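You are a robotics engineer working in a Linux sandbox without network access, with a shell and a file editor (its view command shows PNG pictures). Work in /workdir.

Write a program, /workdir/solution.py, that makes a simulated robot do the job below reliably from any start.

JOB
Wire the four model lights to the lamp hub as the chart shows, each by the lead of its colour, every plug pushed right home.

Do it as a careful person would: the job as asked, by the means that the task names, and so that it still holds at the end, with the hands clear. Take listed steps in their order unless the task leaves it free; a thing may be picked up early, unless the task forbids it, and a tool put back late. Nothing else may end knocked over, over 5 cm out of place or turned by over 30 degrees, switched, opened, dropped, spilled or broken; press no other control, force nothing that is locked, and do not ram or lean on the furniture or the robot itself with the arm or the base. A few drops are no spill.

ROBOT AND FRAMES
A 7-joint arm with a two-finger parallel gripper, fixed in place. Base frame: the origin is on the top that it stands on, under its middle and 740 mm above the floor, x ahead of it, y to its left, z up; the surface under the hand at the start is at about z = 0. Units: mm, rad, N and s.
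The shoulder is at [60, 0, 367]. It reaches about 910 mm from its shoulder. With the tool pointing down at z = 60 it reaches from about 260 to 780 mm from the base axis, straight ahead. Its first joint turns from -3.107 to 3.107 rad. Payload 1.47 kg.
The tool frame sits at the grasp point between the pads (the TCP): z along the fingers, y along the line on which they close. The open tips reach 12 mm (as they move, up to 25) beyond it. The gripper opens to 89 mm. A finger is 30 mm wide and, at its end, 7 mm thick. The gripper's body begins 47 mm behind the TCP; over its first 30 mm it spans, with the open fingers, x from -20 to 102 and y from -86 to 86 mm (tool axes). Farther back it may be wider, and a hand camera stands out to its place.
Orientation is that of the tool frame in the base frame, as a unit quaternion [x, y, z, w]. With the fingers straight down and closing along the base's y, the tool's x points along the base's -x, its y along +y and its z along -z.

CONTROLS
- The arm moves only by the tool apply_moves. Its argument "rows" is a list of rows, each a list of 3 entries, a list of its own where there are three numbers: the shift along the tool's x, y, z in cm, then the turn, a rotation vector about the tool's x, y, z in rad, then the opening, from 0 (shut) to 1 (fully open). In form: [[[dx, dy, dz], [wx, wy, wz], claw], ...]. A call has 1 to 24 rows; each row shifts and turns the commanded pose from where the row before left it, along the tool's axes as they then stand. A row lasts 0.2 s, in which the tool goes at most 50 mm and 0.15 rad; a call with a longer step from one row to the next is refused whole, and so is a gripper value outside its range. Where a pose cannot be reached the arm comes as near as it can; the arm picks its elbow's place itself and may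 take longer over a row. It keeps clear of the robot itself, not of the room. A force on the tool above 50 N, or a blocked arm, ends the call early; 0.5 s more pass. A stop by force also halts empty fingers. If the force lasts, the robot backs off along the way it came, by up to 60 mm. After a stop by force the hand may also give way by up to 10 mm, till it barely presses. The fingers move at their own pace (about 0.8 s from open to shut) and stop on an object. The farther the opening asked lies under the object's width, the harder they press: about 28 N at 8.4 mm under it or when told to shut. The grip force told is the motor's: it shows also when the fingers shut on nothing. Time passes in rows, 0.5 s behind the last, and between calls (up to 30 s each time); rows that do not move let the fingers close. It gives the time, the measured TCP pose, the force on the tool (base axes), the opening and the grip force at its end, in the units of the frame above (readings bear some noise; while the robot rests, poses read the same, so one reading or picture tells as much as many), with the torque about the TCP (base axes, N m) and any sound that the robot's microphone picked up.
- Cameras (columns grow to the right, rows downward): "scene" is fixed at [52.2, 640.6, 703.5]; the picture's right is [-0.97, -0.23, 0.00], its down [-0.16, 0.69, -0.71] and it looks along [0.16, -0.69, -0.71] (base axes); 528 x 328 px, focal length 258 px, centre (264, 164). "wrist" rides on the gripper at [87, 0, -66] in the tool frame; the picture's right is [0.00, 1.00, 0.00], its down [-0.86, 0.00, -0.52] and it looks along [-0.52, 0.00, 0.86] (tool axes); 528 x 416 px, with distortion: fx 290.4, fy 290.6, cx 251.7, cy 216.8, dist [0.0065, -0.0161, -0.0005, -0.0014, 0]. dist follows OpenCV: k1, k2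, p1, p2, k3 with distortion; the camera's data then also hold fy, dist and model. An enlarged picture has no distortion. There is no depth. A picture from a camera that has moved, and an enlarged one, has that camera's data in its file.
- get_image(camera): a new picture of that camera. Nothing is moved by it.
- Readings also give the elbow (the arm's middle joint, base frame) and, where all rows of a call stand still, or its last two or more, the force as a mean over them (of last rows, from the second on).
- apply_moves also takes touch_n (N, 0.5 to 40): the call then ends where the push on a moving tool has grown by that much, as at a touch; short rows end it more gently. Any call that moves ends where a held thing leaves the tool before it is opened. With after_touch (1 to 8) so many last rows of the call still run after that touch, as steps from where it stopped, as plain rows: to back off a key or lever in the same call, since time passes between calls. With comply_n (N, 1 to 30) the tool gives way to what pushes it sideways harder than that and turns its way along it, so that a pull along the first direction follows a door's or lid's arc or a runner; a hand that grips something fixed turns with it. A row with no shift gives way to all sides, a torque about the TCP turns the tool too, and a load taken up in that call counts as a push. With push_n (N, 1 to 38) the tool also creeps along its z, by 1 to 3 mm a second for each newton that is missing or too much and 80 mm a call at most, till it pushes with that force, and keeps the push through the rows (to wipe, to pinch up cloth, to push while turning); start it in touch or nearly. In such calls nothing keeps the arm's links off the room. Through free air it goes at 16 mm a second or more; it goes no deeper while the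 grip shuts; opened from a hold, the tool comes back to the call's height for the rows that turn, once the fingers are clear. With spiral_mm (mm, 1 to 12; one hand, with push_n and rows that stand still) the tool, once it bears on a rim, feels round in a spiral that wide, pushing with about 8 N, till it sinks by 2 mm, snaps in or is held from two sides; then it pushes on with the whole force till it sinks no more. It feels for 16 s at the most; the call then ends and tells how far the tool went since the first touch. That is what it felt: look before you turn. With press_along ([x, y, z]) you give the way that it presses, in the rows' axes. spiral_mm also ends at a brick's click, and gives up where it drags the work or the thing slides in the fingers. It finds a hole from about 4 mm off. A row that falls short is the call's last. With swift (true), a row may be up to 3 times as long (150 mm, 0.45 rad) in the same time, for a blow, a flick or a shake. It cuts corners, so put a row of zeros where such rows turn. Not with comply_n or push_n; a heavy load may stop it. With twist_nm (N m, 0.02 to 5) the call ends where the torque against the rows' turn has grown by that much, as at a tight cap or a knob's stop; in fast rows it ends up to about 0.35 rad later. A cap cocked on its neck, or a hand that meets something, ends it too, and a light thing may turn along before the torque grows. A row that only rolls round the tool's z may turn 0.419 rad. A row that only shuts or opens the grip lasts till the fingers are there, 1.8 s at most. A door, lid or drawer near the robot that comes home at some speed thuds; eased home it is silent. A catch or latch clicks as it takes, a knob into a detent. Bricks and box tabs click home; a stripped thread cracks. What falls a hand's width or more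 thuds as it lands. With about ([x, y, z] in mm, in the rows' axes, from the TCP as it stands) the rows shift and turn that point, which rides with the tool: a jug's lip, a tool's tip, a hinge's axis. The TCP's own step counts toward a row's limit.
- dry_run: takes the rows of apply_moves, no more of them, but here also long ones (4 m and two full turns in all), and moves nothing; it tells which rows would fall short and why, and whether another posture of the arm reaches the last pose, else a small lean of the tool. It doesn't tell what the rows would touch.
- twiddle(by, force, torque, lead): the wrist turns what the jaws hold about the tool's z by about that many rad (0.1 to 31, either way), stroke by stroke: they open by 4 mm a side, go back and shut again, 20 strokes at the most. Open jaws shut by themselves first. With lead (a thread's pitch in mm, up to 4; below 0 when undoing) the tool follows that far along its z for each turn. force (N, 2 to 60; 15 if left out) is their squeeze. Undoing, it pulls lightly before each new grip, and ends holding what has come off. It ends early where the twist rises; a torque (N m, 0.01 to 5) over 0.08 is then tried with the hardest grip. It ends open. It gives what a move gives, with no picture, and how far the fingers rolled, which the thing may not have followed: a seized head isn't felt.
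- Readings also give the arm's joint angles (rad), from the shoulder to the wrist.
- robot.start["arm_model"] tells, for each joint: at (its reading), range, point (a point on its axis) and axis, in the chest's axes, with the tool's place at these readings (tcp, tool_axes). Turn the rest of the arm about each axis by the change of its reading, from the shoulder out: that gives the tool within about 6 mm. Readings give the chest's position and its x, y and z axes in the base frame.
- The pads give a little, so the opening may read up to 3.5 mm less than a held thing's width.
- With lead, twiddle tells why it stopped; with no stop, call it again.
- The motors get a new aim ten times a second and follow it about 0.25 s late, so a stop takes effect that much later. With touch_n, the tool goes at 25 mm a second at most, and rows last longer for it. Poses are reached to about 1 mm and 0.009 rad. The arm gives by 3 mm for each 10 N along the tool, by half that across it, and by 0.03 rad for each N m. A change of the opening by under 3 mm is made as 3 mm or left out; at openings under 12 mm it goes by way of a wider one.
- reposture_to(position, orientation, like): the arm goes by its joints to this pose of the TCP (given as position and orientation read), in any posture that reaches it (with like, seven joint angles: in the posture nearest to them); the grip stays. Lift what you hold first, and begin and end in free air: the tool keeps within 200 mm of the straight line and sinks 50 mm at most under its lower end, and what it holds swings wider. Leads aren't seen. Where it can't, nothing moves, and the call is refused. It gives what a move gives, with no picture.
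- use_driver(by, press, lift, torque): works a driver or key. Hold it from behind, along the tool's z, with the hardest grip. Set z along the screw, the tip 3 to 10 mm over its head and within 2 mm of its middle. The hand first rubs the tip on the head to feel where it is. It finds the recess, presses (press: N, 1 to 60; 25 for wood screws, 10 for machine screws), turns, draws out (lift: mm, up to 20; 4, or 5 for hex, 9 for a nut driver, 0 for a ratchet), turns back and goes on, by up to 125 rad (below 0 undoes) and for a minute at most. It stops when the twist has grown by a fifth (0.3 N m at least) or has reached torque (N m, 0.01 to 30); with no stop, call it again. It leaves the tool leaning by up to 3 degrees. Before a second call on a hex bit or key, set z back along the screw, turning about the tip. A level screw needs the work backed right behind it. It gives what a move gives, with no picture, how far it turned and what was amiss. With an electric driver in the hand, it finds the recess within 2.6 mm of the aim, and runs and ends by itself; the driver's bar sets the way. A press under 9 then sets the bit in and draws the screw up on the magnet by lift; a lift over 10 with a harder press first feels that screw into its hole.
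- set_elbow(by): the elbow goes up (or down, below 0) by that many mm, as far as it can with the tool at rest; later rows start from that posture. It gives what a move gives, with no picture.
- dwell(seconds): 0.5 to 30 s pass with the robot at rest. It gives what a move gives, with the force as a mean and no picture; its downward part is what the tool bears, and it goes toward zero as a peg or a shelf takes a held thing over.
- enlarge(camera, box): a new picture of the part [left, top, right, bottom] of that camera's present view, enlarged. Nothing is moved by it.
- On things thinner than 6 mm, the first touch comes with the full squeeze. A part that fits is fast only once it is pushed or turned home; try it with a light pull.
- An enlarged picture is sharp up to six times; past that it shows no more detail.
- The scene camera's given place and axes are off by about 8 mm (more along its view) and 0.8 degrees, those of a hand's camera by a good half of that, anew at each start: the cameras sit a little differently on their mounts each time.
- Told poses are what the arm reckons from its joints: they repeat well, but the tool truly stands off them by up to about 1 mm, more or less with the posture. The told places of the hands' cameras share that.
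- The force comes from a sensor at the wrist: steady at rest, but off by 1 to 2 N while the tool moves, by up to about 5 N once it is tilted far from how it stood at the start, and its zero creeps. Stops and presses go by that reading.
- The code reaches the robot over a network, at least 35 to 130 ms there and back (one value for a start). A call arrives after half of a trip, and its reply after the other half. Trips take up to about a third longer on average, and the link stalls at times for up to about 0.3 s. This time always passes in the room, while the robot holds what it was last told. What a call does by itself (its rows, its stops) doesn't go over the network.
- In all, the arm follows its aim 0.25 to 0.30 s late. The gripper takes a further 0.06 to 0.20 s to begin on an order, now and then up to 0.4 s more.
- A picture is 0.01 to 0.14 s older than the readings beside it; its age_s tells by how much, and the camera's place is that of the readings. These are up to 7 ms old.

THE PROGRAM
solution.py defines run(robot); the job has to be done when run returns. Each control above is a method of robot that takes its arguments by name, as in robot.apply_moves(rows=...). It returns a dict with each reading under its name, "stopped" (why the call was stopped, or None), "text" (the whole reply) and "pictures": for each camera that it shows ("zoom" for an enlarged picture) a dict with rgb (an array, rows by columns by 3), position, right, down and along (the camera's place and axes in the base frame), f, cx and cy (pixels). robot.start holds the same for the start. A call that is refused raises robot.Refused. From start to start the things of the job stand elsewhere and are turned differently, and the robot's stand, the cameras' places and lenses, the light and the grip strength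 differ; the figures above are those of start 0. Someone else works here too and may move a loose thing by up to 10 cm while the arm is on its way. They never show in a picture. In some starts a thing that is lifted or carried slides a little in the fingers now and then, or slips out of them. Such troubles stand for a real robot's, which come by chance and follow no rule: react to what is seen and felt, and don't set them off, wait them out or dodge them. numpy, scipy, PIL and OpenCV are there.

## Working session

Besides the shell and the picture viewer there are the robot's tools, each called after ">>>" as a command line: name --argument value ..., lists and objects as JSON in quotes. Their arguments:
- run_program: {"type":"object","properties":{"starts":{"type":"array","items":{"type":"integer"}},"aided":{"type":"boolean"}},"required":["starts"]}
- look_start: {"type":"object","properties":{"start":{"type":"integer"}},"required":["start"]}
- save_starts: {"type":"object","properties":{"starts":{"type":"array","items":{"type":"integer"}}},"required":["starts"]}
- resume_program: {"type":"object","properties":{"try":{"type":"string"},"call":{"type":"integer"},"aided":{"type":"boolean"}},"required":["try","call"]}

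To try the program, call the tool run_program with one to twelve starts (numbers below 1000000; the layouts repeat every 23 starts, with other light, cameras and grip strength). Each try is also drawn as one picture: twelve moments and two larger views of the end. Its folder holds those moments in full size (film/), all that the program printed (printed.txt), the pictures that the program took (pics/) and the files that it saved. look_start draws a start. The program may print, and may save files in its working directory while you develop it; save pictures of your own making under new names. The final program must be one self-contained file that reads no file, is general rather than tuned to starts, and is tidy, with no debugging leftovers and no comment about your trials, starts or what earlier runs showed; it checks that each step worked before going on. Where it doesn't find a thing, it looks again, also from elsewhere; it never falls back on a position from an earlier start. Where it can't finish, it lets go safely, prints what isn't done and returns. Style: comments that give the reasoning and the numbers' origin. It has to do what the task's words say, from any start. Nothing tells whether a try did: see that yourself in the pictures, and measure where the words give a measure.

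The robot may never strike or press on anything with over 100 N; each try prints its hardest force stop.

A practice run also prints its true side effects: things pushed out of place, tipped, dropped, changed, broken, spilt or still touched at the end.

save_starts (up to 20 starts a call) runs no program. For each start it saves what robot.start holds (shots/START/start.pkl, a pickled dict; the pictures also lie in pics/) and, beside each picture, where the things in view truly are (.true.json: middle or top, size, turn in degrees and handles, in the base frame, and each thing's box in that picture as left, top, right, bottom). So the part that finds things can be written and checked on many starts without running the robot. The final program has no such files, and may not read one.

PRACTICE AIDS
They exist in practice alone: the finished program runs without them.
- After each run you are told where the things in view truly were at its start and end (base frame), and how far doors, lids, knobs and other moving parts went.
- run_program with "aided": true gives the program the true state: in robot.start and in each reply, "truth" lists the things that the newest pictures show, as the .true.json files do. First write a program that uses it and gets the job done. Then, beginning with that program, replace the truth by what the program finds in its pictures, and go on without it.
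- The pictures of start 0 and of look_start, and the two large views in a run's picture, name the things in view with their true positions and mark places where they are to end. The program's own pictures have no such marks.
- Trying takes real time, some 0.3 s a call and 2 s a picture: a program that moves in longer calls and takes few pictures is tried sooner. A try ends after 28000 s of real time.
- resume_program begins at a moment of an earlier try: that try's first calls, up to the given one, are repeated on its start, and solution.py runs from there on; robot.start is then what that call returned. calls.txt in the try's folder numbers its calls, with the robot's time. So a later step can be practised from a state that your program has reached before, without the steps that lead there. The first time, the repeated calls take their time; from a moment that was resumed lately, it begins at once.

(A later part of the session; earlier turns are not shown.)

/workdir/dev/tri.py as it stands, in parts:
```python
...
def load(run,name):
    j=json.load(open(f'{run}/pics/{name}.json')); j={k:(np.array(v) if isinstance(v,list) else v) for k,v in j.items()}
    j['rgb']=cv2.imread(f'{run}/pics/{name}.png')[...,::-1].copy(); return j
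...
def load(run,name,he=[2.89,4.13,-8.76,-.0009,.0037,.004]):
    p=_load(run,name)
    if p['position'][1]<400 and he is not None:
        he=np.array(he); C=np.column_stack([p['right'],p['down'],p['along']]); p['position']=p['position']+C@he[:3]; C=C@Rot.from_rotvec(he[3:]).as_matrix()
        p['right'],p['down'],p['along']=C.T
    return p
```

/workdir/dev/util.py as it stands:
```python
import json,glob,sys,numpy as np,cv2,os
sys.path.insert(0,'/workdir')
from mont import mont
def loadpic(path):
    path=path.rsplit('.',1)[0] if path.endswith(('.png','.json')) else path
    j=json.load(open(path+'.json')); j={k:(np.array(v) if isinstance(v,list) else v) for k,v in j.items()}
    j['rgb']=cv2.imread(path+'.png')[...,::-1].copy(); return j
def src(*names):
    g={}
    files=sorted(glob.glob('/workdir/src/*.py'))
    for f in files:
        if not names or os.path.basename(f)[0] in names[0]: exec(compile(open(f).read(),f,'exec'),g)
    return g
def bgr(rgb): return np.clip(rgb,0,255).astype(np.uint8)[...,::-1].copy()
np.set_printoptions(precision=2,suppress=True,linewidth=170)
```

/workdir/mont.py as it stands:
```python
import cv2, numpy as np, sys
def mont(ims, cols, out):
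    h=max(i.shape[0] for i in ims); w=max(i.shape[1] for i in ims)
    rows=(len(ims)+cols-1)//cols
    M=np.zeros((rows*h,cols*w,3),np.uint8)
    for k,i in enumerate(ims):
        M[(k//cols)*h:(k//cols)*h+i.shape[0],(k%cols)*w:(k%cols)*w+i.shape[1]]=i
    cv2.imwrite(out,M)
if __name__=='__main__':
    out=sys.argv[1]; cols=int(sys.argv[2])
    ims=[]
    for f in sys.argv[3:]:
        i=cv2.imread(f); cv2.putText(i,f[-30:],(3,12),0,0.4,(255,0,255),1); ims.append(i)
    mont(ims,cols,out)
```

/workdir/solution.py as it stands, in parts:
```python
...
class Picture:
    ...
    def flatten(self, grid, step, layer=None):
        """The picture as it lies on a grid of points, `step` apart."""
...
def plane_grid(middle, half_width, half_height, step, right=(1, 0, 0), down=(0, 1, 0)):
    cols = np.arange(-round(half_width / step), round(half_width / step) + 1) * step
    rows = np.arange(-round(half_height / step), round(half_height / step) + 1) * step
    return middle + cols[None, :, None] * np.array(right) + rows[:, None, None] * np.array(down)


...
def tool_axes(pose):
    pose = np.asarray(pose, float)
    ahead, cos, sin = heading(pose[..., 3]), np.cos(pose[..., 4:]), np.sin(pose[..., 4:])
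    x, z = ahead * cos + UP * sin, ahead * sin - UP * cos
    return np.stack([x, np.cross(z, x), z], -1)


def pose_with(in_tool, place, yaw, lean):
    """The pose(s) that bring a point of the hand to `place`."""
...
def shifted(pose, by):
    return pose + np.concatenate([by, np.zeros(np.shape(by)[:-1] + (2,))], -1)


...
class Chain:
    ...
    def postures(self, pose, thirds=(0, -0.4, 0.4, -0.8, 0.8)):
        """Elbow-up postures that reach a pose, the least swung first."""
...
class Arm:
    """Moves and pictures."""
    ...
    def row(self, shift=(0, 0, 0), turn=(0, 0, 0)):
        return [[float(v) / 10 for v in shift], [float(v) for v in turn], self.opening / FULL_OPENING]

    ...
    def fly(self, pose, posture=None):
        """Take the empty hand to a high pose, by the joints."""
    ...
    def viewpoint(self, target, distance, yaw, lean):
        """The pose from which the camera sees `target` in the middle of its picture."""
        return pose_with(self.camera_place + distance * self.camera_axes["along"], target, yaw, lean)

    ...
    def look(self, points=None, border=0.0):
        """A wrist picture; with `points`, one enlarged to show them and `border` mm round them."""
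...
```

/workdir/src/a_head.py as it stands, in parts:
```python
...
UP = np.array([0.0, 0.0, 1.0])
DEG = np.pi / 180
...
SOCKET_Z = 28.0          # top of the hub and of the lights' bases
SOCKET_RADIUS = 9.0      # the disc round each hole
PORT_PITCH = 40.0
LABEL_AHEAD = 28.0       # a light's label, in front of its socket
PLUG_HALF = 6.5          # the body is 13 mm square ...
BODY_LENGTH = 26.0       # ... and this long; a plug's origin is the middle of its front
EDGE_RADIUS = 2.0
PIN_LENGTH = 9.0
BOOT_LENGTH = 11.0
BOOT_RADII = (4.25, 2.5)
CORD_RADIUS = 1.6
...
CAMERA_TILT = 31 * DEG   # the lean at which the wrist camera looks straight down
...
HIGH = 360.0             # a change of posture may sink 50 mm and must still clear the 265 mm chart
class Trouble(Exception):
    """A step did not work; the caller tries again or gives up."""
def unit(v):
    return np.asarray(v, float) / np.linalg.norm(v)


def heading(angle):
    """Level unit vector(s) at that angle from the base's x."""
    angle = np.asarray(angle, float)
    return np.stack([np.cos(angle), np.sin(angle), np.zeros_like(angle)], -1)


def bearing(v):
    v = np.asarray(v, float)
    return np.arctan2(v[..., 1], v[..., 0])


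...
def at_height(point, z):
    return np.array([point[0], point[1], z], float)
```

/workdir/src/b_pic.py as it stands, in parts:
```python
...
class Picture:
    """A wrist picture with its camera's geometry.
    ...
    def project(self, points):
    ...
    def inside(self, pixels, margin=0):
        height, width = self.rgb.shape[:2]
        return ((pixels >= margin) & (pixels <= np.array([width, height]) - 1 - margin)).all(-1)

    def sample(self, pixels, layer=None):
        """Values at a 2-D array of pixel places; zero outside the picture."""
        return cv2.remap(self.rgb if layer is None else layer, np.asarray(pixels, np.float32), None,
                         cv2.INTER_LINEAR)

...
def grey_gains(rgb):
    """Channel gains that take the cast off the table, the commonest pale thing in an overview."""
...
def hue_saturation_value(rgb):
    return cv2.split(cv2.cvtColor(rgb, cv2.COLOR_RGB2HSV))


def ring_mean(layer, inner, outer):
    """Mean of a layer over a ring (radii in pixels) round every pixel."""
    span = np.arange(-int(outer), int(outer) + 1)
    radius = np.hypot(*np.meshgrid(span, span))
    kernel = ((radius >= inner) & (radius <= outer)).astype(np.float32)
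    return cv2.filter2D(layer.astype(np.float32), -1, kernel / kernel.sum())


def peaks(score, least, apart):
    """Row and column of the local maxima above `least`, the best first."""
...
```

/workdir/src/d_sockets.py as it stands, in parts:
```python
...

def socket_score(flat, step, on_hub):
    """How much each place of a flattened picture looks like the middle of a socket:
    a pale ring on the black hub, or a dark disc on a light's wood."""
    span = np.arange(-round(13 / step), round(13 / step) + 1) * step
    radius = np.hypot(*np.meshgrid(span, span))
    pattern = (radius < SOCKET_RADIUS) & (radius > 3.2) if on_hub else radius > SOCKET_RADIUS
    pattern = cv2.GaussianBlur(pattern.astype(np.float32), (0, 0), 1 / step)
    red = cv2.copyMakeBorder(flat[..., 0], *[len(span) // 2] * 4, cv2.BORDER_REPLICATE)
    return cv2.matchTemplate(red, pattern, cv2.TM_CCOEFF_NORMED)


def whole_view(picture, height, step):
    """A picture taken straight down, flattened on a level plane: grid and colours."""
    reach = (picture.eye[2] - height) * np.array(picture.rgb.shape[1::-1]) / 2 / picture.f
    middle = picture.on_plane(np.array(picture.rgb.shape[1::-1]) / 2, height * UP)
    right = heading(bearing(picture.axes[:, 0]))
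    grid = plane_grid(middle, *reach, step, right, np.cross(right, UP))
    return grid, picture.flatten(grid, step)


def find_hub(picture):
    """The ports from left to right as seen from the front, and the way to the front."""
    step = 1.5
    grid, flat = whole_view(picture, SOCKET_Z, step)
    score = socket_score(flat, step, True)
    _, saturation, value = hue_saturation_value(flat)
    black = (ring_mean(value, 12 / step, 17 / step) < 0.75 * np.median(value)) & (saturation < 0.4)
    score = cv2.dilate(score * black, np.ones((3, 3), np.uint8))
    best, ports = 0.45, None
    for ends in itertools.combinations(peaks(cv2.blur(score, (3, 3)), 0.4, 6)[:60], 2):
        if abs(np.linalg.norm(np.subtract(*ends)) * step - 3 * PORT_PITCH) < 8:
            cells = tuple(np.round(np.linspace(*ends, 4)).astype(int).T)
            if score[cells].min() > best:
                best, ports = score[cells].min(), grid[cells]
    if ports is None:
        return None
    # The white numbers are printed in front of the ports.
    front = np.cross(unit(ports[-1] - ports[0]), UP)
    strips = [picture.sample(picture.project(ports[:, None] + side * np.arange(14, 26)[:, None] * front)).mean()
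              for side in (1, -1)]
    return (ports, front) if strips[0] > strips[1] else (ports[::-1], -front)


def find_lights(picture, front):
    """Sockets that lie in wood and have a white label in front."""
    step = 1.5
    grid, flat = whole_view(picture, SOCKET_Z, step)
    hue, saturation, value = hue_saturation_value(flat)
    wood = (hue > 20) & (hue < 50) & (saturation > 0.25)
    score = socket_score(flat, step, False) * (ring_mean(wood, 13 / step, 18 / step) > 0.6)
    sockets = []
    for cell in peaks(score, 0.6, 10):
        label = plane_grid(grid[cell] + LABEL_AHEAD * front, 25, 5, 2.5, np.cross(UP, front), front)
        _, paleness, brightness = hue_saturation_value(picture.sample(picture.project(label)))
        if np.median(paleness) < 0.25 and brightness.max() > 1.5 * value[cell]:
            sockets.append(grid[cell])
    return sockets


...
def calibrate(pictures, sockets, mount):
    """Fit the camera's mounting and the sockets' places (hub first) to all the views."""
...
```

```bash
cd /workdir; ls runs/012_start0/pics runs/012_start4/pics; python3 mont.py v/a.png 3 $(ls runs/012_start4/pics/*_wrist.png | tail -1) $(ls runs/012_start7/pics/*_wrist.png | tail -1) $(ls runs/012_start0/pics/*_wrist.png | tail -1) $(ls runs/012_start0/pics/*_zoom.png | tail -3)
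```

```text
runs/012_start0/pics:
000_scene.json
000_scene.png
000_wrist.json
000_wrist.png
005_wrist.json
005_wrist.png
006_wrist.json
006_wrist.png
009_wrist.json
009_wrist.png
010_zoom.json
010_zoom.png
011_zoom.json
011_zoom.png
013_zoom.json
013_zoom.png
014_zoom.json
014_zoom.png
015_zoom.json
015_zoom.png
018_wrist.json
018_wrist.png
022_wrist.json
022_wrist.png
026_wrist.json
026_wrist.png
029_wrist.json
029_wrist.png
033_wrist.json
033_wrist.png
036_wrist.json
036_wrist.png
040_wrist.json
040_wrist.png
041_zoom.json
041_zoom.png
044_wrist.json
044_wrist.png
045_zoom.json
045_zoom.png

runs/012_start4/pics:
000_scene.json
000_scene.png
000_wrist.json
000_wrist.png
004_wrist.json
004_wrist.png
005_wrist.json
005_wrist.png
009_wrist.json
009_wrist.png
```

View /workdir/v/a.png

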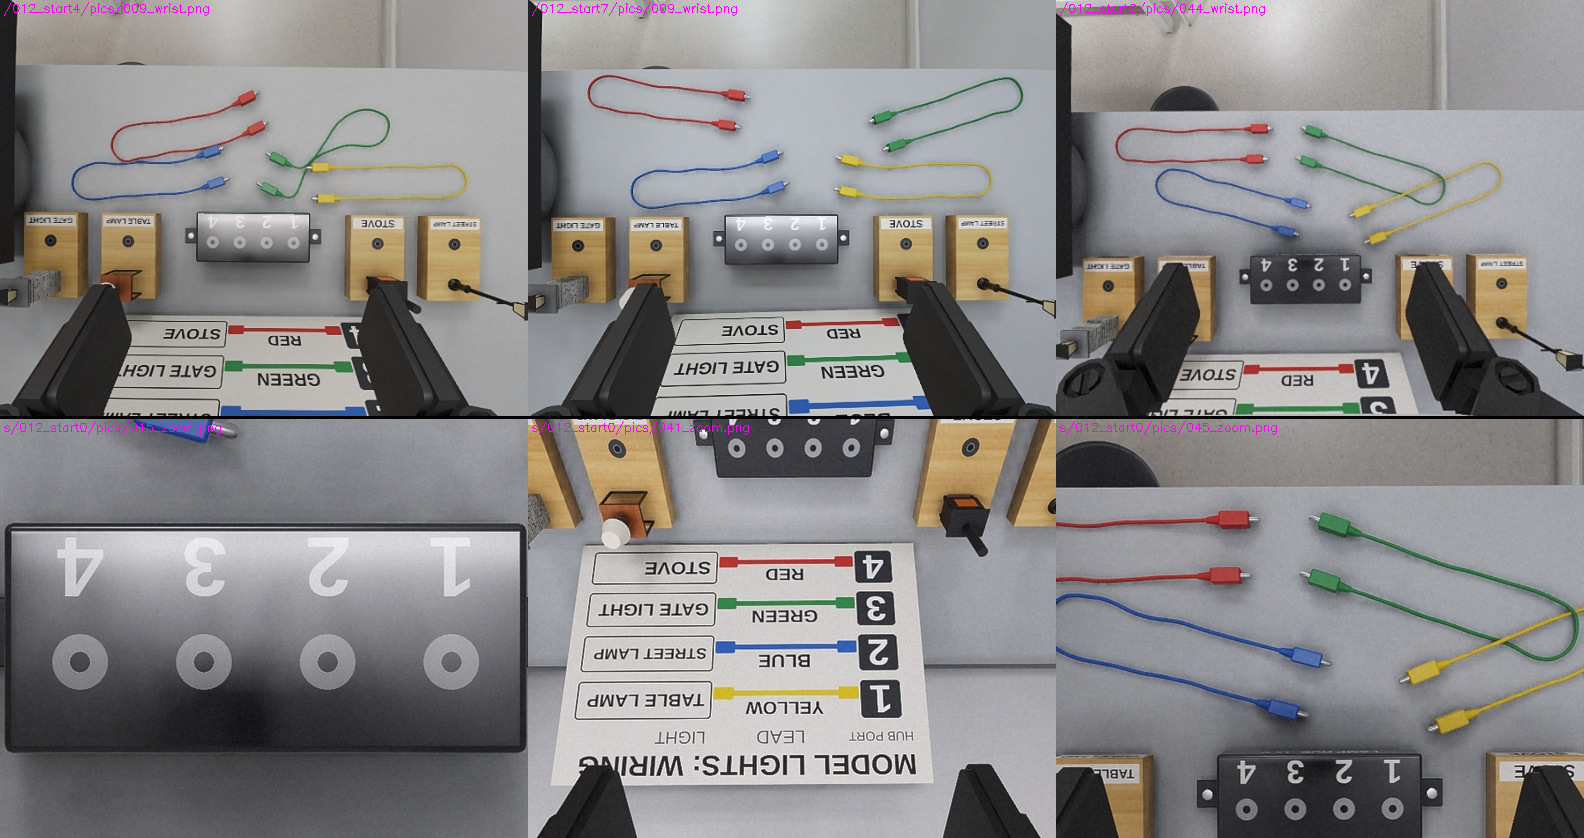

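```bash
cd /workdir; python3 - <<'E'
s=open('src/d_sockets.py').read()
a=s.index('def socket_score'); b=s.index('def whole_view')
s=s[:a]+'''def socket_score(flat, step, on_hub):
    """How much each place of a flattened picture looks like the middle of a socket:
    a pale ring on the black hub, or a dark disc on a light's wood."""
    span = np.arange(-round(13 / step), round(13 / step) + 1) * step
    radius = np.hypot(*np.meshgrid(span, span))
    pattern = (radius < SOCKET_RADIUS) & (radius > 3.2) if on_hub else radius > SOCKET_RADIUS
    pattern = cv2.GaussianBlur(pattern.astype(np.float32), (0, 0), 1 / step)
    red = flat[..., 0] - cv2.GaussianBlur(flat[..., 0], (0, 0), 10 / step)     # the glossy hub mirrors lamps
    red = cv2.copyMakeBorder(red, *[len(span) // 2] * 4, cv2.BORDER_REPLICATE)
    return cv2.matchTemplate(red, pattern, cv2.TM_CCOEFF_NORMED)


'''+s[b:]
a=s.index('def find_hub'); b=s.index('def find_lights')
s=s[:a]+'''def find_ports(picture):
    """Four rings in a row, one pitch apart; None if there are none."""
    step = 1.5
    grid, flat = whole_view(picture, SOCKET_Z, step)
    score = socket_score(flat, step, True) * (hue_saturation_value(flat)[1] < 0.4)
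    near = cv2.dilate(score, np.ones((3, 3), np.uint8))
    best, ports = 0.45, None
    for ends in itertools.combinations(peaks(score, 0.4, 6)[:80], 2):
        if abs(np.linalg.norm(np.subtract(*ends)) * step - 3 * PORT_PITCH) < 8:
            cells = tuple(np.round(np.linspace(*ends, 4)).astype(int).T)
            if near[cells].min() > best:
                best, ports = near[cells].min(), grid[cells]
    return ports


'''+s[b:]
open('src/d_sockets.py','w').write(s)
E
cat > dev/t7.py <<'E'
from util import *
import time
globals().update(src('abcd'))
fs=[f for d in sorted(glob.glob('runs/011_*')) for f in sorted(glob.glob(d+'/pics/*_wrist.png'))[1:3]]+[sorted(glob.glob(d+'/pics/*_wrist.png'))[k] for d in sorted(glob.glob('runs/012_*')) for k in (1,3)]
for f in fs:
    d=loadpic(f); g=grey_gains(d['rgb']); p=Picture(d,gains=g); t=time.time()
    h=find_ports(p)
    if h is None: print(f[5:17],'no hub',end='; '); continue
    grid, flat = whole_view(p, SOCKET_Z, 1.5); sc=socket_score(flat,1.5,True)
    fr=np.cross(unit(h[-1]-h[0]),UP)
    print(f[5:17],h.mean(0)[:2].round(),[len(find_lights(p,s*fr)) for s in (1,-1)],np.array([sc[np.linalg.norm(grid-x,axis=-1)<3].max() for x in h]))
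E
python3 dev/t7.py
```

```text
011_start1/p [562. -50.] [3, 4] [0.97 0.96 0.95 0.95]
011_start1/p no hub; 011_start12/ [566. -49.] [4, 4] [0.95 0.94 0.94 0.94]
011_start12/ no hub; 011_start13/ [ 557. -111.] [3, 4] [0.95 0.95 0.97 0.95]
011_start13/ no hub; 011_start16/ [471. 319.] [3, 1] [0.96 0.95 0.95 0.95]
011_start16/ [470. 319.] [2, 4] [0.96 0.96 0.96 0.96]
011_start19/ [474. 318.] [4, 1] [0.96 0.95 0.93 0.94]
011_start19/ [476. 318.] [4, 4] [0.96 0.95 0.95 0.93]
011_start2/p [ 561. -110.] [4, 3] [0.96 0.95 0.94 0.96]
011_start2/p no hub; 011_start20/ [475. 320.] [1, 3] [0.95 0.95 0.92 0.94]
011_start20/ [481. 321.] [4, 4] [0.96 0.96 0.94 0.95]
011_start3/p [466. 318.] [0, 3] [0.95 0.95 0.96 0.95]
011_start3/p [472. 319.] [3, 4] [0.97 0.95 0.95 0.97]
011_start4/p [ 462. -105.] [4, 2] [0.94 0.93 0.94 0.94]
011_start4/p [245. 675.] [1, 1] [0.58 0.54 0.56 0.53]
011_start5/p [ 463. -102.] [4, 3] [0.97 0.96 0.95 0.96]
011_start5/p [232. 657.] [1, 1] [0.55 0.48 0.52 0.55]
011_start6/p [509. -55.] [3, 4] [0.97 0.97 0.97 0.97]
011_start6/p no hub; 011_start9/p [ 512. -156.] [4, 4] [0.95 0.96 0.95 0.94]
011_start9/p [240. 598.] [0, 0] [0.53 0.54 0.49 0.49]
012_start0/p [ 454. -149.] [2, 1] [0.97 0.95 0.95 0.95]
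012_start0/p [ 456. -150.] [2, 4] [0.94 0.9  0.92 0.93]
012_start10/ [ 465. -111.] [3, 3] [0.94 0.94 0.94 0.94]
012_start10/ [ 464. -108.] [3, 4] [0.95 0.92 0.92 0.94]
012_start3/p [471. 324.] [0, 4] [0.94 0.94 0.95 0.94]
012_start3/p [471. 324.] [4, 3] [0.95 0.94 0.94 0.94]
012_start4/p [ 454. -108.] [0, 3] [0.95 0.96 0.96 0.94]
012_start4/p [ 455. -106.] [4, 2] [0.93 0.91 0.91 0.89]
012_start7/p [ 458. -107.] [1, 3] [0.94 0.94 0.96 0.94]
012_start7/p [ 461. -107.] [4, 2] [0.92 0.91 0.92 0.91]
012_start8/p [ 505. -105.] [3, 1] [0.93 0.94 0.94 0.93]
012_start8/p [ 506. -104.] [4, 2] [0.95 0.93 0.93 0.94]
```

```bash
cd /workdir; python3 - <<'E'
s=open('src/d_sockets.py').read()
s=s.replace("best, ports = 0.45, None","best, ports = 0.7, None").replace("peaks(score, 0.4, 6)[:80]","peaks(score, 0.6, 6)")
s=s.replace('''        if np.median(paleness) < 0.25 and brightness.max() > 1.5 * value[cell]:
''','''        white = (paleness < 0.25) & (brightness > 0.7 * np.median(value[wood]))
        if (white.mean(0) > 0.3).mean() > 0.75:
''').replace("label = plane_grid(grid[cell] + LABEL_AHEAD * front, 25, 5, 2.5,","label = plane_grid(grid[cell] + LABEL_AHEAD * front, 28, 8, 2,")
open('src/d_sockets.py','w').write(s)
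E
python3 dev/t7.py | cut -c1-75 | tr '\n' '|' | sed 's/\[0\.9[^|]*|/|/g'
cat > src/e_chart.py <<'E'
# --------------------------------------------------------------------------
# The chart: each row has a port's number, a bar in the lead's colour and a
# light's name.  Rows and ports are both numbered in reading order.
# --------------------------------------------------------------------------

def label_print(picture, socket, front):
    """The name on a light's label, cut to its letters."""
    grid = plane_grid(socket + LABEL_AHEAD * front, 40, 13, 0.25, np.cross(UP, front), front)
    flat = picture.flatten(grid, 0.25)
    _, saturation, value = hue_saturation_value(flat)
    paper = (saturation < 0.2) & (value > 0.7 * np.percentile(value, 90))
    paper = cv2.morphologyEx(paper.astype(np.uint8), cv2.MORPH_CLOSE, np.ones((3, 25), np.uint8))
    count, parts = cv2.connectedComponents(paper)
    if count < 2:
        raise Trouble("a label is not in view")
    outline = cv2.convexHull(cv2.findNonZero((parts == 1 + np.bincount(parts.ravel())[1:].argmax()).astype(np.uint8)))
    paper = cv2.erode(cv2.fillConvexPoly(np.zeros_like(paper), outline, 1), np.ones((7, 7), np.uint8)) > 0
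    ink = paper & (value < 0.6 * np.percentile(value[paper], 80)) & (saturation < 0.4)
    if ink.sum() < 200:
        raise Trouble("a label cannot be read")
    (top, left), (bottom, right) = np.percentile(np.argwhere(ink), [0.2, 99.8], axis=0).astype(int)
    return flat[max(top - 3, 0):bottom + 4, max(left - 3, 0):right + 4].mean(-1)


def likeness(word, field):
    """The best correlation of a word with a field of the chart, at any size that fits."""
    best = 0.0
    for width in np.geomspace(0.3, 1, 60) * field.shape[1]:
        for stretch in (0.8, 0.9, 1.0, 1.1, 1.25):
            height = round(width * stretch * word.shape[0] / word.shape[1])
            if 8 <= height <= field.shape[0]:
                small = cv2.resize(word, (round(width), height), interpolation=cv2.INTER_AREA)
                best = max(best, cv2.matchTemplate(field, small, cv2.TM_CCOEFF_NORMED).max())
    return best


def read_chart(picture, hub, front, names):
    """For each port: the hue of its lead and the number of its light among `names`."""
    upward = np.cos(CHART_LEAN) * UP - np.sin(CHART_LEAN) * front
    middle = at_height(hub - CHART_BEHIND * front, 0) + 140 * upward
    flat = picture.flatten(plane_grid(middle, 400, 190, 1, np.cross(UP, front), -upward), 1)
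    hue, saturation, value = hue_saturation_value(flat)
    coloured = (saturation > 0.45) & (value > 40)
    _, parts, boxes, _ = cv2.connectedComponentsWithStats(coloured.astype(np.uint8))
    paper = np.median(value[(saturation < 0.15) & (value > 0)])
    bars = [n for n, (x, y, w, h, _) in enumerate(boxes)
            if 80 < w < 220 and h < w / 4 and np.median(value[y + h:y + h + 5, x:x + w]) > 0.8 * paper]
    if len(bars) != len(names):
        raise Trouble(f"the chart shows {len(bars)} bars for {len(names)} lights")
    hues, scores = [], []
    for n in sorted(bars, key=lambda n: boxes[n, 1]):
        hues.append(np.degrees(np.angle(np.exp(1j * DEG * hue[parts == n]).mean())))
        x, y, w, h, _ = boxes[n]
        field = flat[max(y + h // 2 - w // 5, 0):y + h // 2 + w // 6, x + w:x + w + round(1.15 * w)].mean(-1)
        scores.append([likeness(name, field) for name in names])
    rows, lights = linear_sum_assignment(scores, maximize=True)
    if np.array(scores)[rows, lights].min() < 0.6:
        raise Trouble("the chart's names do not match the labels")
    return hues, lights


E
python3 - <<'E'
s=open('/workdir/src/a_head.py').read()
s=s.replace('''PLUG_HALF =''','''CHART_BEHIND = 125.0     # the chart's foot, behind the sockets; a rough plane is enough to read it
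CHART_LEAN = 20 * DEG
PLUG_HALF =''',1)
open('/workdir/src/a_head.py','w').write(s)
E
cat > dev/e2.py <<'E'
import pickle
def high_view(arm, target, yaw, lean):
    near, far = (arm.viewpoint(target, d, yaw, lean) for d in (0, 1))
    return arm.viewpoint(target, (HIGH - near[2]) / (far[2] - near[2]), yaw, lean)
def run(robot):
    arm=Arm(robot)
    for azimuth in (20,):
        arm.fly(arm.viewpoint(500*heading(azimuth*DEG),600,(azimuth+90)*DEG,CAMERA_TILT))
        p=arm.look(); arm.gains=grey_gains(p.rgb)
        ports=find_ports(p)
    front=np.cross(unit(ports[-1]-ports[0]),UP)
    if len(find_lights(p,front))<len(find_lights(p,-front)): front=-front
    hub=ports.mean(0); f=bearing(front)
    arm.fly(high_view(arm,hub+20*front,f,CAMERA_TILT))
    pics=[arm.look()]
    ports=find_ports(pics[0]); ports=ports[np.argsort(ports@np.cross(UP,front))]; lights=find_lights(pics[0],front); lights.sort(key=lambda l:l@np.cross(UP,front))
    sockets=np.array([*ports,*lights])
    for l in lights: pics.append(arm.look(l+10*front,45))
    for yaw,lean in ((0,0),(50,20),(0,-15),(-90,5),(180,31),(180,55)):
        pose=high_view(arm,hub,f+yaw*DEG,lean*DEG)
        if len(arm.chain.postures(pose)):
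            arm.fly(pose); pics.append(arm.look())
    arm.mount,sockets=calibrate(pics,sockets,arm.mount)
    hub=sockets[:4].mean(0); front=heading(bearing(sockets[3]-sockets[0])-np.pi/2); f=bearing(front)
    arm.fly(arm.viewpoint(at_height(hub-170*front,220),430,f,-14*DEG))
    c=arm.look([at_height(hub-160*front,130)+s*np.cross(front,UP) for s in (-330,330)])
    arm.fly(high_view(arm,hub+60*front,f,CAMERA_TILT))
    arm.look()
    arm.look([at_height(hub+150*front,0)+s*np.cross(front,UP) for s in (-230,230)])
    pickle.dump((arm.mount,arm.gains,sockets,front),open('cal.pkl','wb'))
    hues,ls=read_chart(c,hub,front,[label_print(p,s,front) for p,s in zip(pics[1:5],sockets[4:])])
    print(arm.mount[:3].round(1),hub.round(1),np.round(hues),ls)
E
cat src/[abcde]_*.py dev/e2.py > solution.py
```

```text
011_start1/p [562. -50.] [1, 5] |011_start1/p no hub; 011_start12/ [566. -49.] [1, 5] |011_start12/ no hub; 011_start13/ [ 557. -111.] [1, 6] |011_start13/ no hub; 011_start16/ [471. 319.] [3, 0] |011_start16/ [470. 319.] [1, 6] |011_start19/ [474. 318.] [3, 0] |011_start19/ [476. 318.] [1, 6] |011_start2/p [ 561. -110.] [4, 2] |011_start2/p no hub; 011_start20/ [475. 320.] [0, 3] |011_start20/ [481. 321.] [1, 6] |011_start3/p [466. 318.] [0, 3] |011_start3/p [472. 319.] [1, 7] |011_start4/p [ 462. -105.] [5, 2] |011_start4/p no hub; 011_start5/p [ 463. -102.] [4, 2] |011_start5/p no hub; 011_start6/p [509. -55.] [2, 6] |011_start6/p no hub; 011_start9/p [ 512. -156.] [2, 5] |011_start9/p no hub; 012_start0/p [ 454. -149.] [3, 0] |012_start0/p [ 456. -150.] [1, 6] |012_start10/ [ 465. -111.] [3, 1] |012_start10/ [ 464. -108.] [1, 4] |012_start3/p [471. 324.] [0, 4] |012_start3/p [471. 324.] [4, 1] |012_start4/p [ 454. -108.] [0, 3] |012_start4/p [ 455. -106.] [6, 1] |012_start7/p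 [ 458. -107.] [0, 3] |012_start7/p [ 461. -107.] [5, 1] |012_start8/p [ 505. -105.] [3, 0] |012_start8/p [ 506. -104.] [6, 1] |
```

```bash
cd /workdir; cat > dev/t8.py <<'E'
from util import *
globals().update(src('abcd'))
fs=[sorted(glob.glob(d+'/pics/*_wrist.png'))[k] for d in sorted(glob.glob('runs/012_*')) for k in (1,3)]
for f in fs[:8]:
    d=loadpic(f); g=grey_gains(d['rgb']); p=Picture(d,gains=g); h=find_ports(p); c=h.mean(0)
    step=1.5; grid, flat = whole_view(p, SOCKET_Z, step)
    hue, saturation, value = hue_saturation_value(flat)
    wood = (hue > 20) & (hue < 50) & (saturation > 0.25); rm=ring_mean(wood, 13 / step, 18 / step)
    score = socket_score(flat, step, False) * (rm > 0.6)
    print([(tuple(int(v) for v in (grid[x]-c)[:2]),round(float(score[x]),2),round(float(rm[x]),2)) for x in peaks(score,.6,10)])
E
python3 dev/t8.py
```

```text
[((-296, -1), 0.98, 1.0), ((183, 1), 0.97, 1.0), ((-288, -52), 0.61, 0.62), ((-319, -9), 0.6, 0.95), ((-317, -28), 0.6, 1.0)]
[((-181, 0), 0.96, 1.0), ((-293, -1), 0.95, 1.0), ((292, 2), 0.95, 1.0), ((181, 2), 0.95, 1.0), ((294, -57), 0.87, 0.98), ((157, -3), 0.68, 1.0), ((313, -28), 0.62, 1.0), ((277, -28), 0.62, 1.0), ((-283, -53), 0.61, 0.63), ((-157, 5), 0.6, 0.95)]
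[((307, -1), 0.98, 1.0), ((188, -1), 0.98, 1.0), ((-304, 2), 0.97, 1.0), ((206, -28), 0.67, 1.0), ((171, -28), 0.65, 1.0), ((-295, -52), 0.65, 0.62), ((179, -57), 0.6, 0.86)]
[((188, 0), 0.98, 1.0), ((307, 0), 0.98, 1.0), ((-187, 0), 0.98, 1.0), ((-304, 0), 0.97, 1.0), ((307, -63), 0.87, 1.0), ((172, -28), 0.73, 1.0), ((181, -58), 0.72, 0.76), ((205, -30), 0.7, 1.0), ((328, -31), 0.69, 1.0), ((-328, -5), 0.65, 1.0), ((-325, -28), 0.63, 1.0), ((290, -31), 0.63, 1.0), ((-295, -53), 0.62, 0.62), ((-169, -25), 0.62, 1.0), ((-177, -47), 0.61, 1.0), ((256, -46), 0.61, 0.6)]
[((-128, -131), 0.98, 1.0), ((130, 132), 0.97, 1.0), ((211, 216), 0.97, 1.0), ((-209, -214), 0.97, 1.0), ((253, 174), 0.82, 1.0), ((-178, -222), 0.65, 1.0), ((-166, -241), 0.61, 0.61)]
[((-128, -132), 0.98, 1.0), ((211, 215), 0.98, 1.0), ((-209, -213), 0.98, 1.0), ((130, 132), 0.98, 1.0), ((254, 171), 0.86, 1.0), ((-165, -245), 0.76, 0.6), ((166, 86), 0.72, 0.78), ((160, 125), 0.65, 1.0), ((247, 206), 0.64, 1.0), ((221, 181), 0.61, 1.0), ((137, 100), 0.61, 1.0)]
[((-301, 0), 0.99, 1.0), ((186, 0), 0.97, 1.0), ((301, 0), 0.97, 1.0), ((201, -27), 0.65, 1.0), ((-323, -25), 0.63, 1.0), ((165, -27), 0.62, 1.0)]
[((-301, 1), 0.97, 1.0), ((300, -1), 0.97, 1.0), ((-186, 0), 0.96, 1.0), ((186, 0), 0.96, 1.0), ((300, -61), 0.88, 0.99), ((177, -57), 0.74, 0.7), ((319, -30), 0.69, 1.0), ((166, -27), 0.65, 1.0), ((204, -27), 0.64, 1.0), ((208, 5), 0.64, 0.94), ((-293, -51), 0.64, 0.62), ((283, -31), 0.62, 1.0), ((-163, 6), 0.61, 0.94)]
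```

```bash
cd /workdir; sed -i 's/for cell in peaks(score, 0.6, 10):/for cell in peaks(score, 0.85, 10):/' src/d_sockets.py
cat >> dev/e2.py <<'E'
    if hub[0]<470 and hub[1]<0:
      for az in (-20,0,20,40,60):
        home=pose_with([3.5,0,50],sockets[7]-9*UP,az*DEG,-30*DEG)
        top=np.array([*(sockets[7][:2]+150*heading(az*DEG)[:2]),HIGH,az*DEG,0])
        try: arm.fly(top)
        except Trouble as t: print(az,t); continue
        rows=[];tcp,axes=arm.tcp,arm.axes
        for pose in (shifted(home,150*UP),shifted(home,100*UP),shifted(home,60*UP),shifted(home,30*UP),home):
            rows.append(arm.row(axes.T@(pose[:3]-tcp),Rotation.from_matrix(axes.T@tool_axes(pose)).as_rotvec())); tcp,axes=pose[:3],tool_axes(pose); rows[-1][2]=.15
        print(az,robot.dry_run(rows=rows)['text'][:400])
E
cat src/[abcde]_*.py dev/e2.py > solution.py
```

```text
(no output)
```

>>> run_program --starts '[4,2,8]'

```text
start 4: the program ran to its end; ended at 53 s after 51 calls; force stops 0; side effects: none; picture: runs/013_start4/film.png
truly, at the start (base frame, mm): blue lead middle [271.0, -11.0, 2.0]; blue plug middle [393.0, 33.0, 7.0], turned 130.0 degrees; blue plug middle [401.0, -15.0, 7.0], turned -134.0 degrees; red lead middle [332.0, 58.0, 2.0]; red plug middle [448.0, 116.0, 7.0], turned 67.0 degrees; red plug middle [462.0, 70.0, 7.0], turned -86.0 degrees; yellow lead middle [697.0, -10.0, 2.0]; yellow plug middle [564.0, 10.0, 7.0], turned -71.0 degrees; yellow plug middle [573.0, -38.0, 7.0], turned 28.0 degrees; green lead middle [589.0, 43.0, 2.0]; green plug middle [498.0, 23.0, 7.0], turned 156.0 degrees; green plug middle [485.0, -24.0, 7.0], turned 89.0 degrees
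truly, at the end (base frame, mm): blue lead middle [271.0, -11.0, 2.0]; blue plug middle [393.0, 33.0, 7.0], turned 130.0 degrees; blue plug middle [401.0, -15.0, 7.0], turned -134.0 degrees; red lead middle [332.0, 58.0, 2.0]; red plug middle [448.0, 116.0, 7.0], turned 67.0 degrees; red plug middle [462.0, 70.0, 7.0], turned -86.0 degrees; yellow lead middle [697.0, -10.0, 2.0]; yellow plug middle [564.0, 10.0, 7.0], turned -71.0 degrees; yellow plug middle [573.0, -38.0, 7.0], turned 28.0 degrees; green lead middle [589.0, 43.0, 2.0]; green plug middle [498.0, 23.0, 7.0], turned 156.0 degrees; green plug middle [485.0, -24.0, 7.0], turned 89.0 degrees
[ 3.1 -0.6  1.3] [ 458.5 -104.8   29.4] [  52. -141.  135.    3.] [2 0 3 1]
-20 every row is in reach
0 every row is in reach
20 every row is in reach
40 would fall short: row 4, 5 (row 4: the arm would meet the robot's body; short by 17.0 mm and 0.0 rad; no clear posture reaches the last pose from here; it does with the tool turned by [0.349, 0.297, -0.262] rad about the base axes)
60 would fall short: row 1, 2, 3, 4, 5 (row 1: the arm would meet the robot's body; short by 59.0 mm and 0.175 rad; no clear posture reaches the last pose from here)

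start 2: the program ran to its end; ended at 42 s after 36 calls; force stops 0; side effects: none; picture: runs/013_start2/film.png
truly, at the start (base frame, mm): blue lead middle [402.0, 9.0, 2.0]; blue plug middle [537.0, 22.0, 7.0], turned 156.0 degrees; blue plug middle [525.0, -25.0, 7.0], turned 78.0 degrees; red lead middle [355.0, 81.0, 2.0]; red plug middle [485.0, 119.0, 7.0], turned 15.0 degrees; red plug middle [482.0, 71.0, 7.0], turned -93.0 degrees; yellow lead middle [727.0, -9.0, 2.0]; yellow plug middle [604.0, 32.0, 7.0], turned -151.0 degrees; yellow plug middle [596.0, -16.0, 7.0], turned 5.0 degrees; green lead middle [746.0, 154.0, 2.0]; green plug middle [613.0, 132.0, 7.0], turned -162.0 degrees; green plug middle [637.0, 89.0, 7.0], turned 106.0 degrees
truly, at the end (base frame, mm): blue lead middle [402.0, 9.0, 2.0]; blue plug middle [537.0, 22.0, 7.0], turned 156.0 degrees; blue plug middle [525.0, -25.0, 7.0], turned 78.0 degrees; red lead middle [355.0, 81.0, 2.0]; red plug middle [485.0, 119.0, 7.0], turned 15.0 degrees; red plug middle [482.0, 71.0, 7.0], turned -93.0 degrees; yellow lead middle [727.0, -9.0, 2.0]; yellow plug middle [604.0, 32.0, 7.0], turned -151.0 degrees; yellow plug middle [596.0, -16.0, 7.0], turned 5.0 degrees; green lead middle [746.0, 154.0, 2.0]; green plug middle [613.0, 132.0, 7.0], turned -162.0 degrees; green plug middle [637.0, 89.0, 7.0], turned 106.0 degrees; wiring chart middle [572.0, -308.0, 133.0], turned -180.0 degrees
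[ 1.6 -0.6  2.3] [ 561.1 -105.4   27.6] [  52. -140.  133.    3.] [2 0 3 1]

start 8: the program crashed; ended at 41 s after 36 calls; force stops 0; side effects: none; picture: runs/013_start8/film.png
truly, at the start (base frame, mm): blue lead middle [274.0, 30.0, 2.0]; blue plug middle [408.0, 34.0, 7.0], turned 152.0 degrees; blue plug middle [394.0, -12.0, 7.0], turned 74.0 degrees; red lead middle [376.0, 145.0, 2.0]; red plug middle [508.0, 119.0, 7.0], turned -92.0 degrees; red plug middle [484.0, 77.0, 7.0], turned -107.0 degrees; yellow lead middle [660.0, 76.0, 4.0]; yellow plug middle [539.0, 20.0, 7.0], turned 44.0 degrees; yellow plug middle [573.0, -15.0, 7.0], turned 21.0 degrees; green plug middle [657.0, 61.0, 7.0], turned -19.0 degrees
truly, at the end (base frame, mm): blue lead middle [274.0, 30.0, 2.0]; blue plug middle [408.0, 34.0, 7.0], turned 152.0 degrees; blue plug middle [394.0, -12.0, 7.0], turned 74.0 degrees; red lead middle [376.0, 145.0, 2.0]; red plug middle [508.0, 119.0, 7.0], turned -92.0 degrees; red plug middle [484.0, 77.0, 7.0], turned -107.0 degrees; yellow lead middle [660.0, 76.0, 4.0]; yellow plug middle [539.0, 20.0, 7.0], turned 44.0 degrees; yellow plug middle [573.0, -15.0, 7.0], turned 21.0 degrees; green lead middle [783.0, 43.0, 2.0]; green plug middle [666.0, 109.0, 7.0], turned -12.0 degrees; green plug middle [657.0, 61.0, 7.0], turned -19.0 degrees; wiring chart middle [555.0, -310.0, 133.0], turned -180.0 degrees
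Traceback (most recent call last):
  File "solution.py", line 567, in run
    hues,ls=read_chart(c,hub,front,[label_print(p,s,front) for p,s in zip(pics[1:5],sockets[4:])])
            ~~~~~~~~~~^^^^^^^^^^^^^^^^^^^^^^^^^^^^^^^^^^^^^^^^^^^^^^^^^^^^^^^^^^^^^^^^^^^^^^^^^^^^
  File "solution.py", line 524, in read_chart
    raise Trouble(f"the chart shows {len(bars)} bars for {len(names)} lights")
<run_path>.Trouble: the chart shows 3 bars for 4 lights
```

```bash
cd /workdir; cat > dev/t8.py <<'E'
from util import *
import pickle
globals().update(src('abcde'))
ims=[]
for d in ('runs/013_start8','runs/013_start2'):
    mount,gains,sockets,front=pickle.load(open(d+'/cal.pkl','rb')); zs=sorted(glob.glob(d+'/pics/*_zoom.png')); P=[Picture(loadpic(z),mount,gains) for z in zs]
    hub=sockets[:4].mean(0)
    upward = np.cos(CHART_LEAN) * UP - np.sin(CHART_LEAN) * front
    middle = at_height(hub - CHART_BEHIND * front, 0) + 140 * upward
    flat = P[4].flatten(plane_grid(middle, 400, 190, 1, np.cross(UP, front), -upward), 1)
    for k in range(4):
        w=label_print(P[k],sockets[4+k],front); w=w[:,:290]; flat[60*k:60*k+w.shape[0],:w.shape[1]][:,::1]=w[...,None] if 0 else flat[60*k:60*k+w.shape[0],:w.shape[1]]
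        w=cv2.resize(w,None,fx=.5,fy=.5); flat[40*k:40*k+w.shape[0],:w.shape[1]]=w[...,None]
    ims.append(bgr(flat))
mont(ims,2,'v/a.png')
E
python3 dev/t8.py && echo ok
```

```text
ok
```

View /workdir/v/a.png

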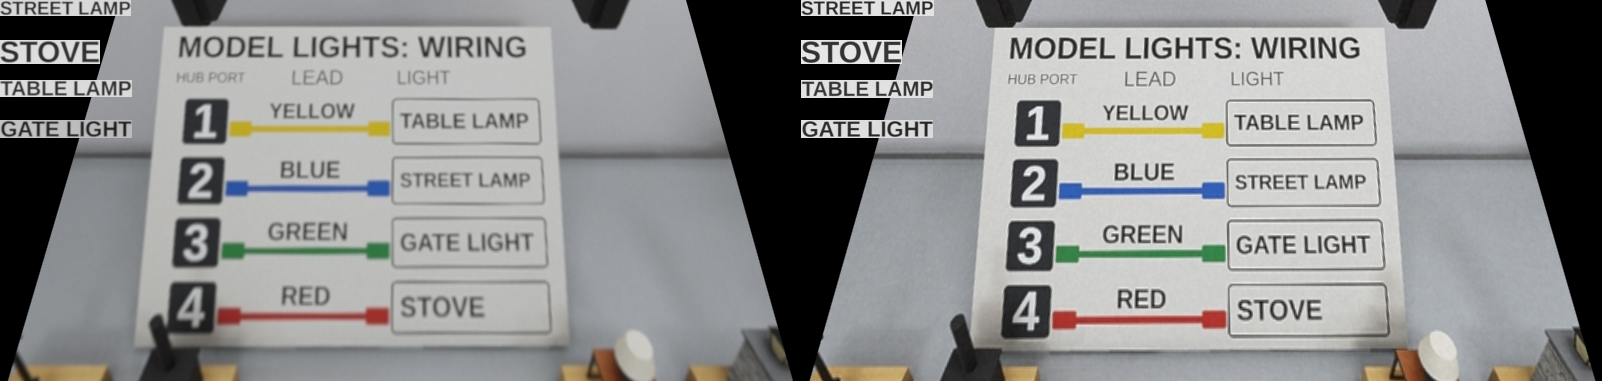

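```bash
cd /workdir; python3 - <<'E'
s=open('src/e_chart.py').read()
a=s.index('    paper = np.median(value[(saturation'); b=s.index('    if len(bars) != len(names)')
s=s[:a]+'''    long = [n for n, (_, _, w, h, _) in enumerate(boxes) if 100 < w < 240 and h < w / 4]
    bars = max(([m for m in long if np.abs(boxes[m, ::2][:2] - boxes[n, ::2][:2]).max() < 25] for n in long),
               key=len, default=[])      # the bars stand one under another
'''+s[b:]
s=s.replace("np.abs(boxes[m, ::2][:2] - boxes[n, ::2][:2]).max() < 25","abs(boxes[m, 0] - boxes[n, 0]) < 25")
open('src/e_chart.py','w').write(s)
E
cat > src/f_plugs.py <<'E'
# --------------------------------------------------------------------------
# Plugs.  A plug's pose is given like the hand's, with z along the pin: its
# lean is 90 degrees when it lies and 0 when it stands in a socket.
# --------------------------------------------------------------------------

LYING = 90 * DEG


def along_plug(plug, distance):
    """The point on a plug's axis that far ahead of the body's front."""
    return plug[..., :3] + distance * tool_axes(plug)[..., 2]


def plug_parts():
    """Points whose convex hulls are the rounded body and the boot, in the plug's axes."""
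    ways = np.array([unit(w) for w in itertools.product((-2, -1, 0, 1, 2), repeat=3) if any(w)])
    inner = np.array([PLUG_HALF, PLUG_HALF, BODY_LENGTH / 2]) - EDGE_RADIUS
    body = [signs * inner + EDGE_RADIUS * way - [0, 0, BODY_LENGTH / 2]
            for signs in np.array(list(itertools.product((-1, 1), repeat=3)))
            for way in ways if (way * signs >= 0).all()]
    circle = heading(np.arange(16) * np.pi / 8)
    boot = [radius * circle - (BODY_LENGTH + back) * UP for radius, back in zip(BOOT_RADII, (0, BOOT_LENGTH))]
    return np.array(body), np.vstack(boot)


PLUG_PARTS = plug_parts()


def lead_layer(rgb, lead_hue):
    """How strongly each pixel has a lead's colour: about 0.5 on a plug, 0 on anything grey.
    The lights' wood is only 17 degrees of hue from yellow, which sets the tolerance."""
    hue, saturation, value = hue_saturation_value(rgb)
    off = np.abs((hue - lead_hue + 180) % 360 - 180)
    return (np.clip((16 - off) / 7, 0, 1) * saturation * value / (value + 60)).astype(np.float32)


def spot_plugs(picture, lead_hue, middle, reach):
    """Rough poses of the lying plugs of one colour within `reach` of a place, the clearest first."""
    step, half = 1.25, 32
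    grid = plane_grid(at_height(middle, middle[2] + 3), reach, reach, step)
    layer = np.clip(picture.flatten(grid, step, lead_layer(picture.rgb, lead_hue)) / 0.3, 0, 1)
    layer, grid = np.pad(layer, half), np.pad(grid, ((half, half), (half, half), (0, 0)), "edge")
    offsets = plane_grid(np.zeros(3), 30, 30, step)
    patterns = {}
    for yaw in np.arange(0, 360, 10) * DEG:
        along, across = offsets @ heading(yaw), np.abs(offsets @ heading(yaw + np.pi / 2))
        behind = -along - BODY_LENGTH / 2
        width = np.where(behind < 0, PLUG_HALF, np.interp(behind, [0, BOOT_LENGTH, 13], [*BOOT_RADII, CORD_RADIUS]))
        shape = (across < width + 0.4) & (along < BODY_LENGTH / 2)
        patterns[yaw] = cv2.GaussianBlur(shape.astype(np.float32), (0, 0), 0.8)
    found = []
    for row, col in peaks(cv2.GaussianBlur(layer, (0, 0), 4 / step), 0.6, 10)[:30]:
        patch = layer[row - half:row + half + 1, col - half:col + half + 1]
        if patch.shape != (2 * half + 1, 2 * half + 1):
            continue
        scores = {yaw: cv2.matchTemplate(patch, p, cv2.TM_CCOEFF_NORMED) for yaw, p in patterns.items()}
        yaw = max(scores, key=lambda yaw: scores[yaw].max())
        cell = np.add((row, col), np.unravel_index(scores[yaw].argmax(), scores[yaw].shape)) - len(scores[yaw]) // 2
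        front = at_height(grid[tuple(cell)], middle[2]) + BODY_LENGTH / 2 * heading(yaw)
        found.append((scores[yaw].max(), np.array([*front, yaw, LYING])))
    plugs = []
    for score, plug in sorted(found, key=lambda f: -f[0]):
        if score > 0.6 and all(np.linalg.norm(along_plug(plug, -13) - along_plug(p, -13)) > 11 for p in plugs):
            plugs.append(plug)
    return plugs


def outline(picture, plug):
    """Points of a plug (in its own axes) that lie on its outline in a picture, with the outline's normals."""
    axes = tool_axes(plug)
    spacing = picture.scale(plug[:3])      # one point to a millimetre
    pixels = [picture.project(plug[:3] + part @ axes.T).astype(np.float32) for part in PLUG_PARTS]
    hulls = [cv2.convexHull(p, returnPoints=False).ravel() for p in pixels]
    points, normals = [], []
    for n, (part, hull) in enumerate(zip(PLUG_PARTS, hulls)):
        corners = pixels[n][hull]
        sides = np.roll(corners, -1, 0) - corners
        lengths = np.linalg.norm(sides, axis=1)
        way = np.r_[0, np.cumsum(lengths)]
        for distance in np.arange(0, way[-1], spacing):
            k = np.searchsorted(way, distance, "right") - 1
            share = (distance - way[k]) / lengths[k]
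            point = (1 - share) * part[hull[k]] + share * part[hull[(k + 1) % len(hull)]]
            place = tuple(map(float, corners[k] + share * sides[k]))
            free = cv2.pointPolygonTest(pixels[1 - n][hulls[1 - n]], place, True) < -spacing
            if free and point[2] > 1 - BODY_LENGTH - BOOT_LENGTH:
                points.append(point)
                normals.append(sides[k, ::-1] * [1, -1] / lengths[k])
    return np.array(points), np.array(normals)


def fit_plug(pictures, lead_hue, guess, spread, reaches=(4, 2.5, 1.5, 1)):
    """Fit a plug's outline to the edges of its colour.  `spread` tells how far the guess may be
    off, along its own axes and in yaw and lean.  Gives the pose and the share of the outline seen."""
    layers = [lead_layer(picture.rgb, lead_hue) for picture in pictures]
    spread, change = np.array(spread, float), np.zeros(5)

    def pose(change):
        return guess + np.r_[tool_axes(guess) @ change[:3], change[3:]]

    for reach in reaches:
        plug, edges = pose(change), []
        for picture, layer in zip(pictures, layers):
            points, normals = outline(picture, plug)
            scale, pixels = picture.scale(plug[:3]), picture.project(plug[:3] + points @ tool_axes(plug).T)
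            offsets = np.arange(-reach, reach + 0.01, 0.05) * scale
            profile = picture.sample(pixels[:, None] + normals[:, None] * offsets[:, None], layer)
            fall = -np.gradient(cv2.GaussianBlur(profile, (0, 0), 3, sigmaY=0.01), axis=1)
            weight = np.clip(fall - 0.6 * fall.max(1, keepdims=True), 0, None) ** 2 + 1e-12
            seen = (np.ptp(profile, axis=1) > 0.1) & (fall.max(1) > 0.002) & picture.inside(pixels, reach * scale)
            found = pixels + normals * (weight @ offsets / weight.sum(1))[:, None]
            edges.append((picture, points, normals * seen[:, None] / scale, found, seen))

        def misses(change):
            plug = pose(change)
            return np.concatenate([((picture.project(plug[:3] + points @ tool_axes(plug).T) - found) * normals).sum(1)
                                   for picture, points, normals, found, _ in edges])

        # The misses of neighbouring points are not independent: the guess weighs as for 0.5 mm noise.
        change = least_squares(lambda c: np.r_[soft(misses(c), reach / 5), 0.5 * c / spread], change,
                               x_scale=[1, 1, 1, 0.05, 0.05]).x
    seen = np.concatenate([edge[-1] for edge in edges])
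    return pose(change), np.mean(seen & (np.abs(misses(change)) < 0.6))


def soft(misses, scale):
    """Misses shrunk so that far ones, from a crossing cord or a finger, hardly count."""
    return np.sign(misses) * scale * np.sqrt(np.log1p((misses / scale) ** 2))


def draw_plug(picture, plugs):
    image = np.clip(picture.rgb, 0, 255).astype(np.uint8)[..., ::-1].copy()
    for plug in plugs:
        points, _ = outline(picture, plug)
        for x, y in picture.project(np.vstack([plug[:3] + points @ tool_axes(plug).T, along_plug(plug, PIN_LENGTH)])):
            cv2.circle(image, (int(x * 16), int(y * 16)), 14, (255, 0, 255), -1, cv2.LINE_AA, 4)
    return image


E
python3 - <<'E'
s=open('/workdir/src/f_plugs.py').read()
i=s.index('def draw_plug'); d=s[i:]; open('/workdir/src/f_plugs.py','w').write(s[:i]); open('/workdir/dev/draw.py','w').write(d)
u=open('/workdir/dev/util.py').read()
u=u.replace("    return g\n","    exec(open('/workdir/dev/draw.py').read(),g)\n    return g\n"); open('/workdir/dev/util.py','w').write(u)
E
cat > dev/t8.py <<'E'
from util import *
import pickle,time
globals().update(src('abcdef'))
ims=[]
for d in ('runs/013_start8','runs/013_start2','runs/013_start4'):
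    mount,gains,sockets,front=pickle.load(open(d+'/cal.pkl','rb')); zs=sorted(glob.glob(d+'/pics/*_zoom.png')); P=[Picture(loadpic(z),mount,gains) for z in zs]
    hub=sockets[:4].mean(0)
    hues,ls=read_chart(P[4],hub,front,[label_print(p,s,front) for p,s in zip(P,sockets[4:])]); print(np.round(hues),ls)
    W=Picture(loadpic(sorted(glob.glob(d+'/pics/*_wrist.png'))[-1]),mount,gains); allp=[]
    for h in hues:
        t=time.time(); pl=spot_plugs(W,h,at_height(hub+100*front,hub[2]-21.5),450); t=time.time()-t
        for p in pl:
            t1=time.time(); f,q=fit_plug([P[5]],h,p,(1,10,10,1,.05)); allp.append(f)
            hh,ss,vv=hue_saturation_value(P[5].sample(P[5].project(along_plug(f,-13)+[0,0,6.5])[None,None]))
            print(round(h),along_plug(p,-14).round(1),along_plug(f,-14).round(1),np.degrees([p[3],f[3],f[4]]).round(),'%.2f'%q,'hsv %.0f %.2f %.0f'%(hh[0,0],ss[0,0],vv[0,0]),'t %.2f %.2f'%(t,time.time()-t1))
    ims.append(draw_plug(P[5],allp))
mont(ims,3,'v/a.png')
E
python3 dev/t8.py && echo ok
```

```text
Traceback (most recent call last):
  File "/workdir/dev/t8.py", line 8, in <module>
    hues,ls=read_chart(P[4],hub,front,[label_print(p,s,front) for p,s in zip(P,sockets[4:])]); print(np.round(hues),ls)
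            ~~~~~~~~~~^^^^^^^^^^^^^^^^^^^^^^^^^^^^^^^^^^^^^^^^^^^^^^^^^^^^^^^^^^^^^^^^^^^^^^^
  File "/workdir/src/e_chart.py", line 49, in read_chart
    raise Trouble(f"the chart shows {len(bars)} bars for {len(names)} lights")
Trouble: the chart shows 3 bars for 4 lights
```

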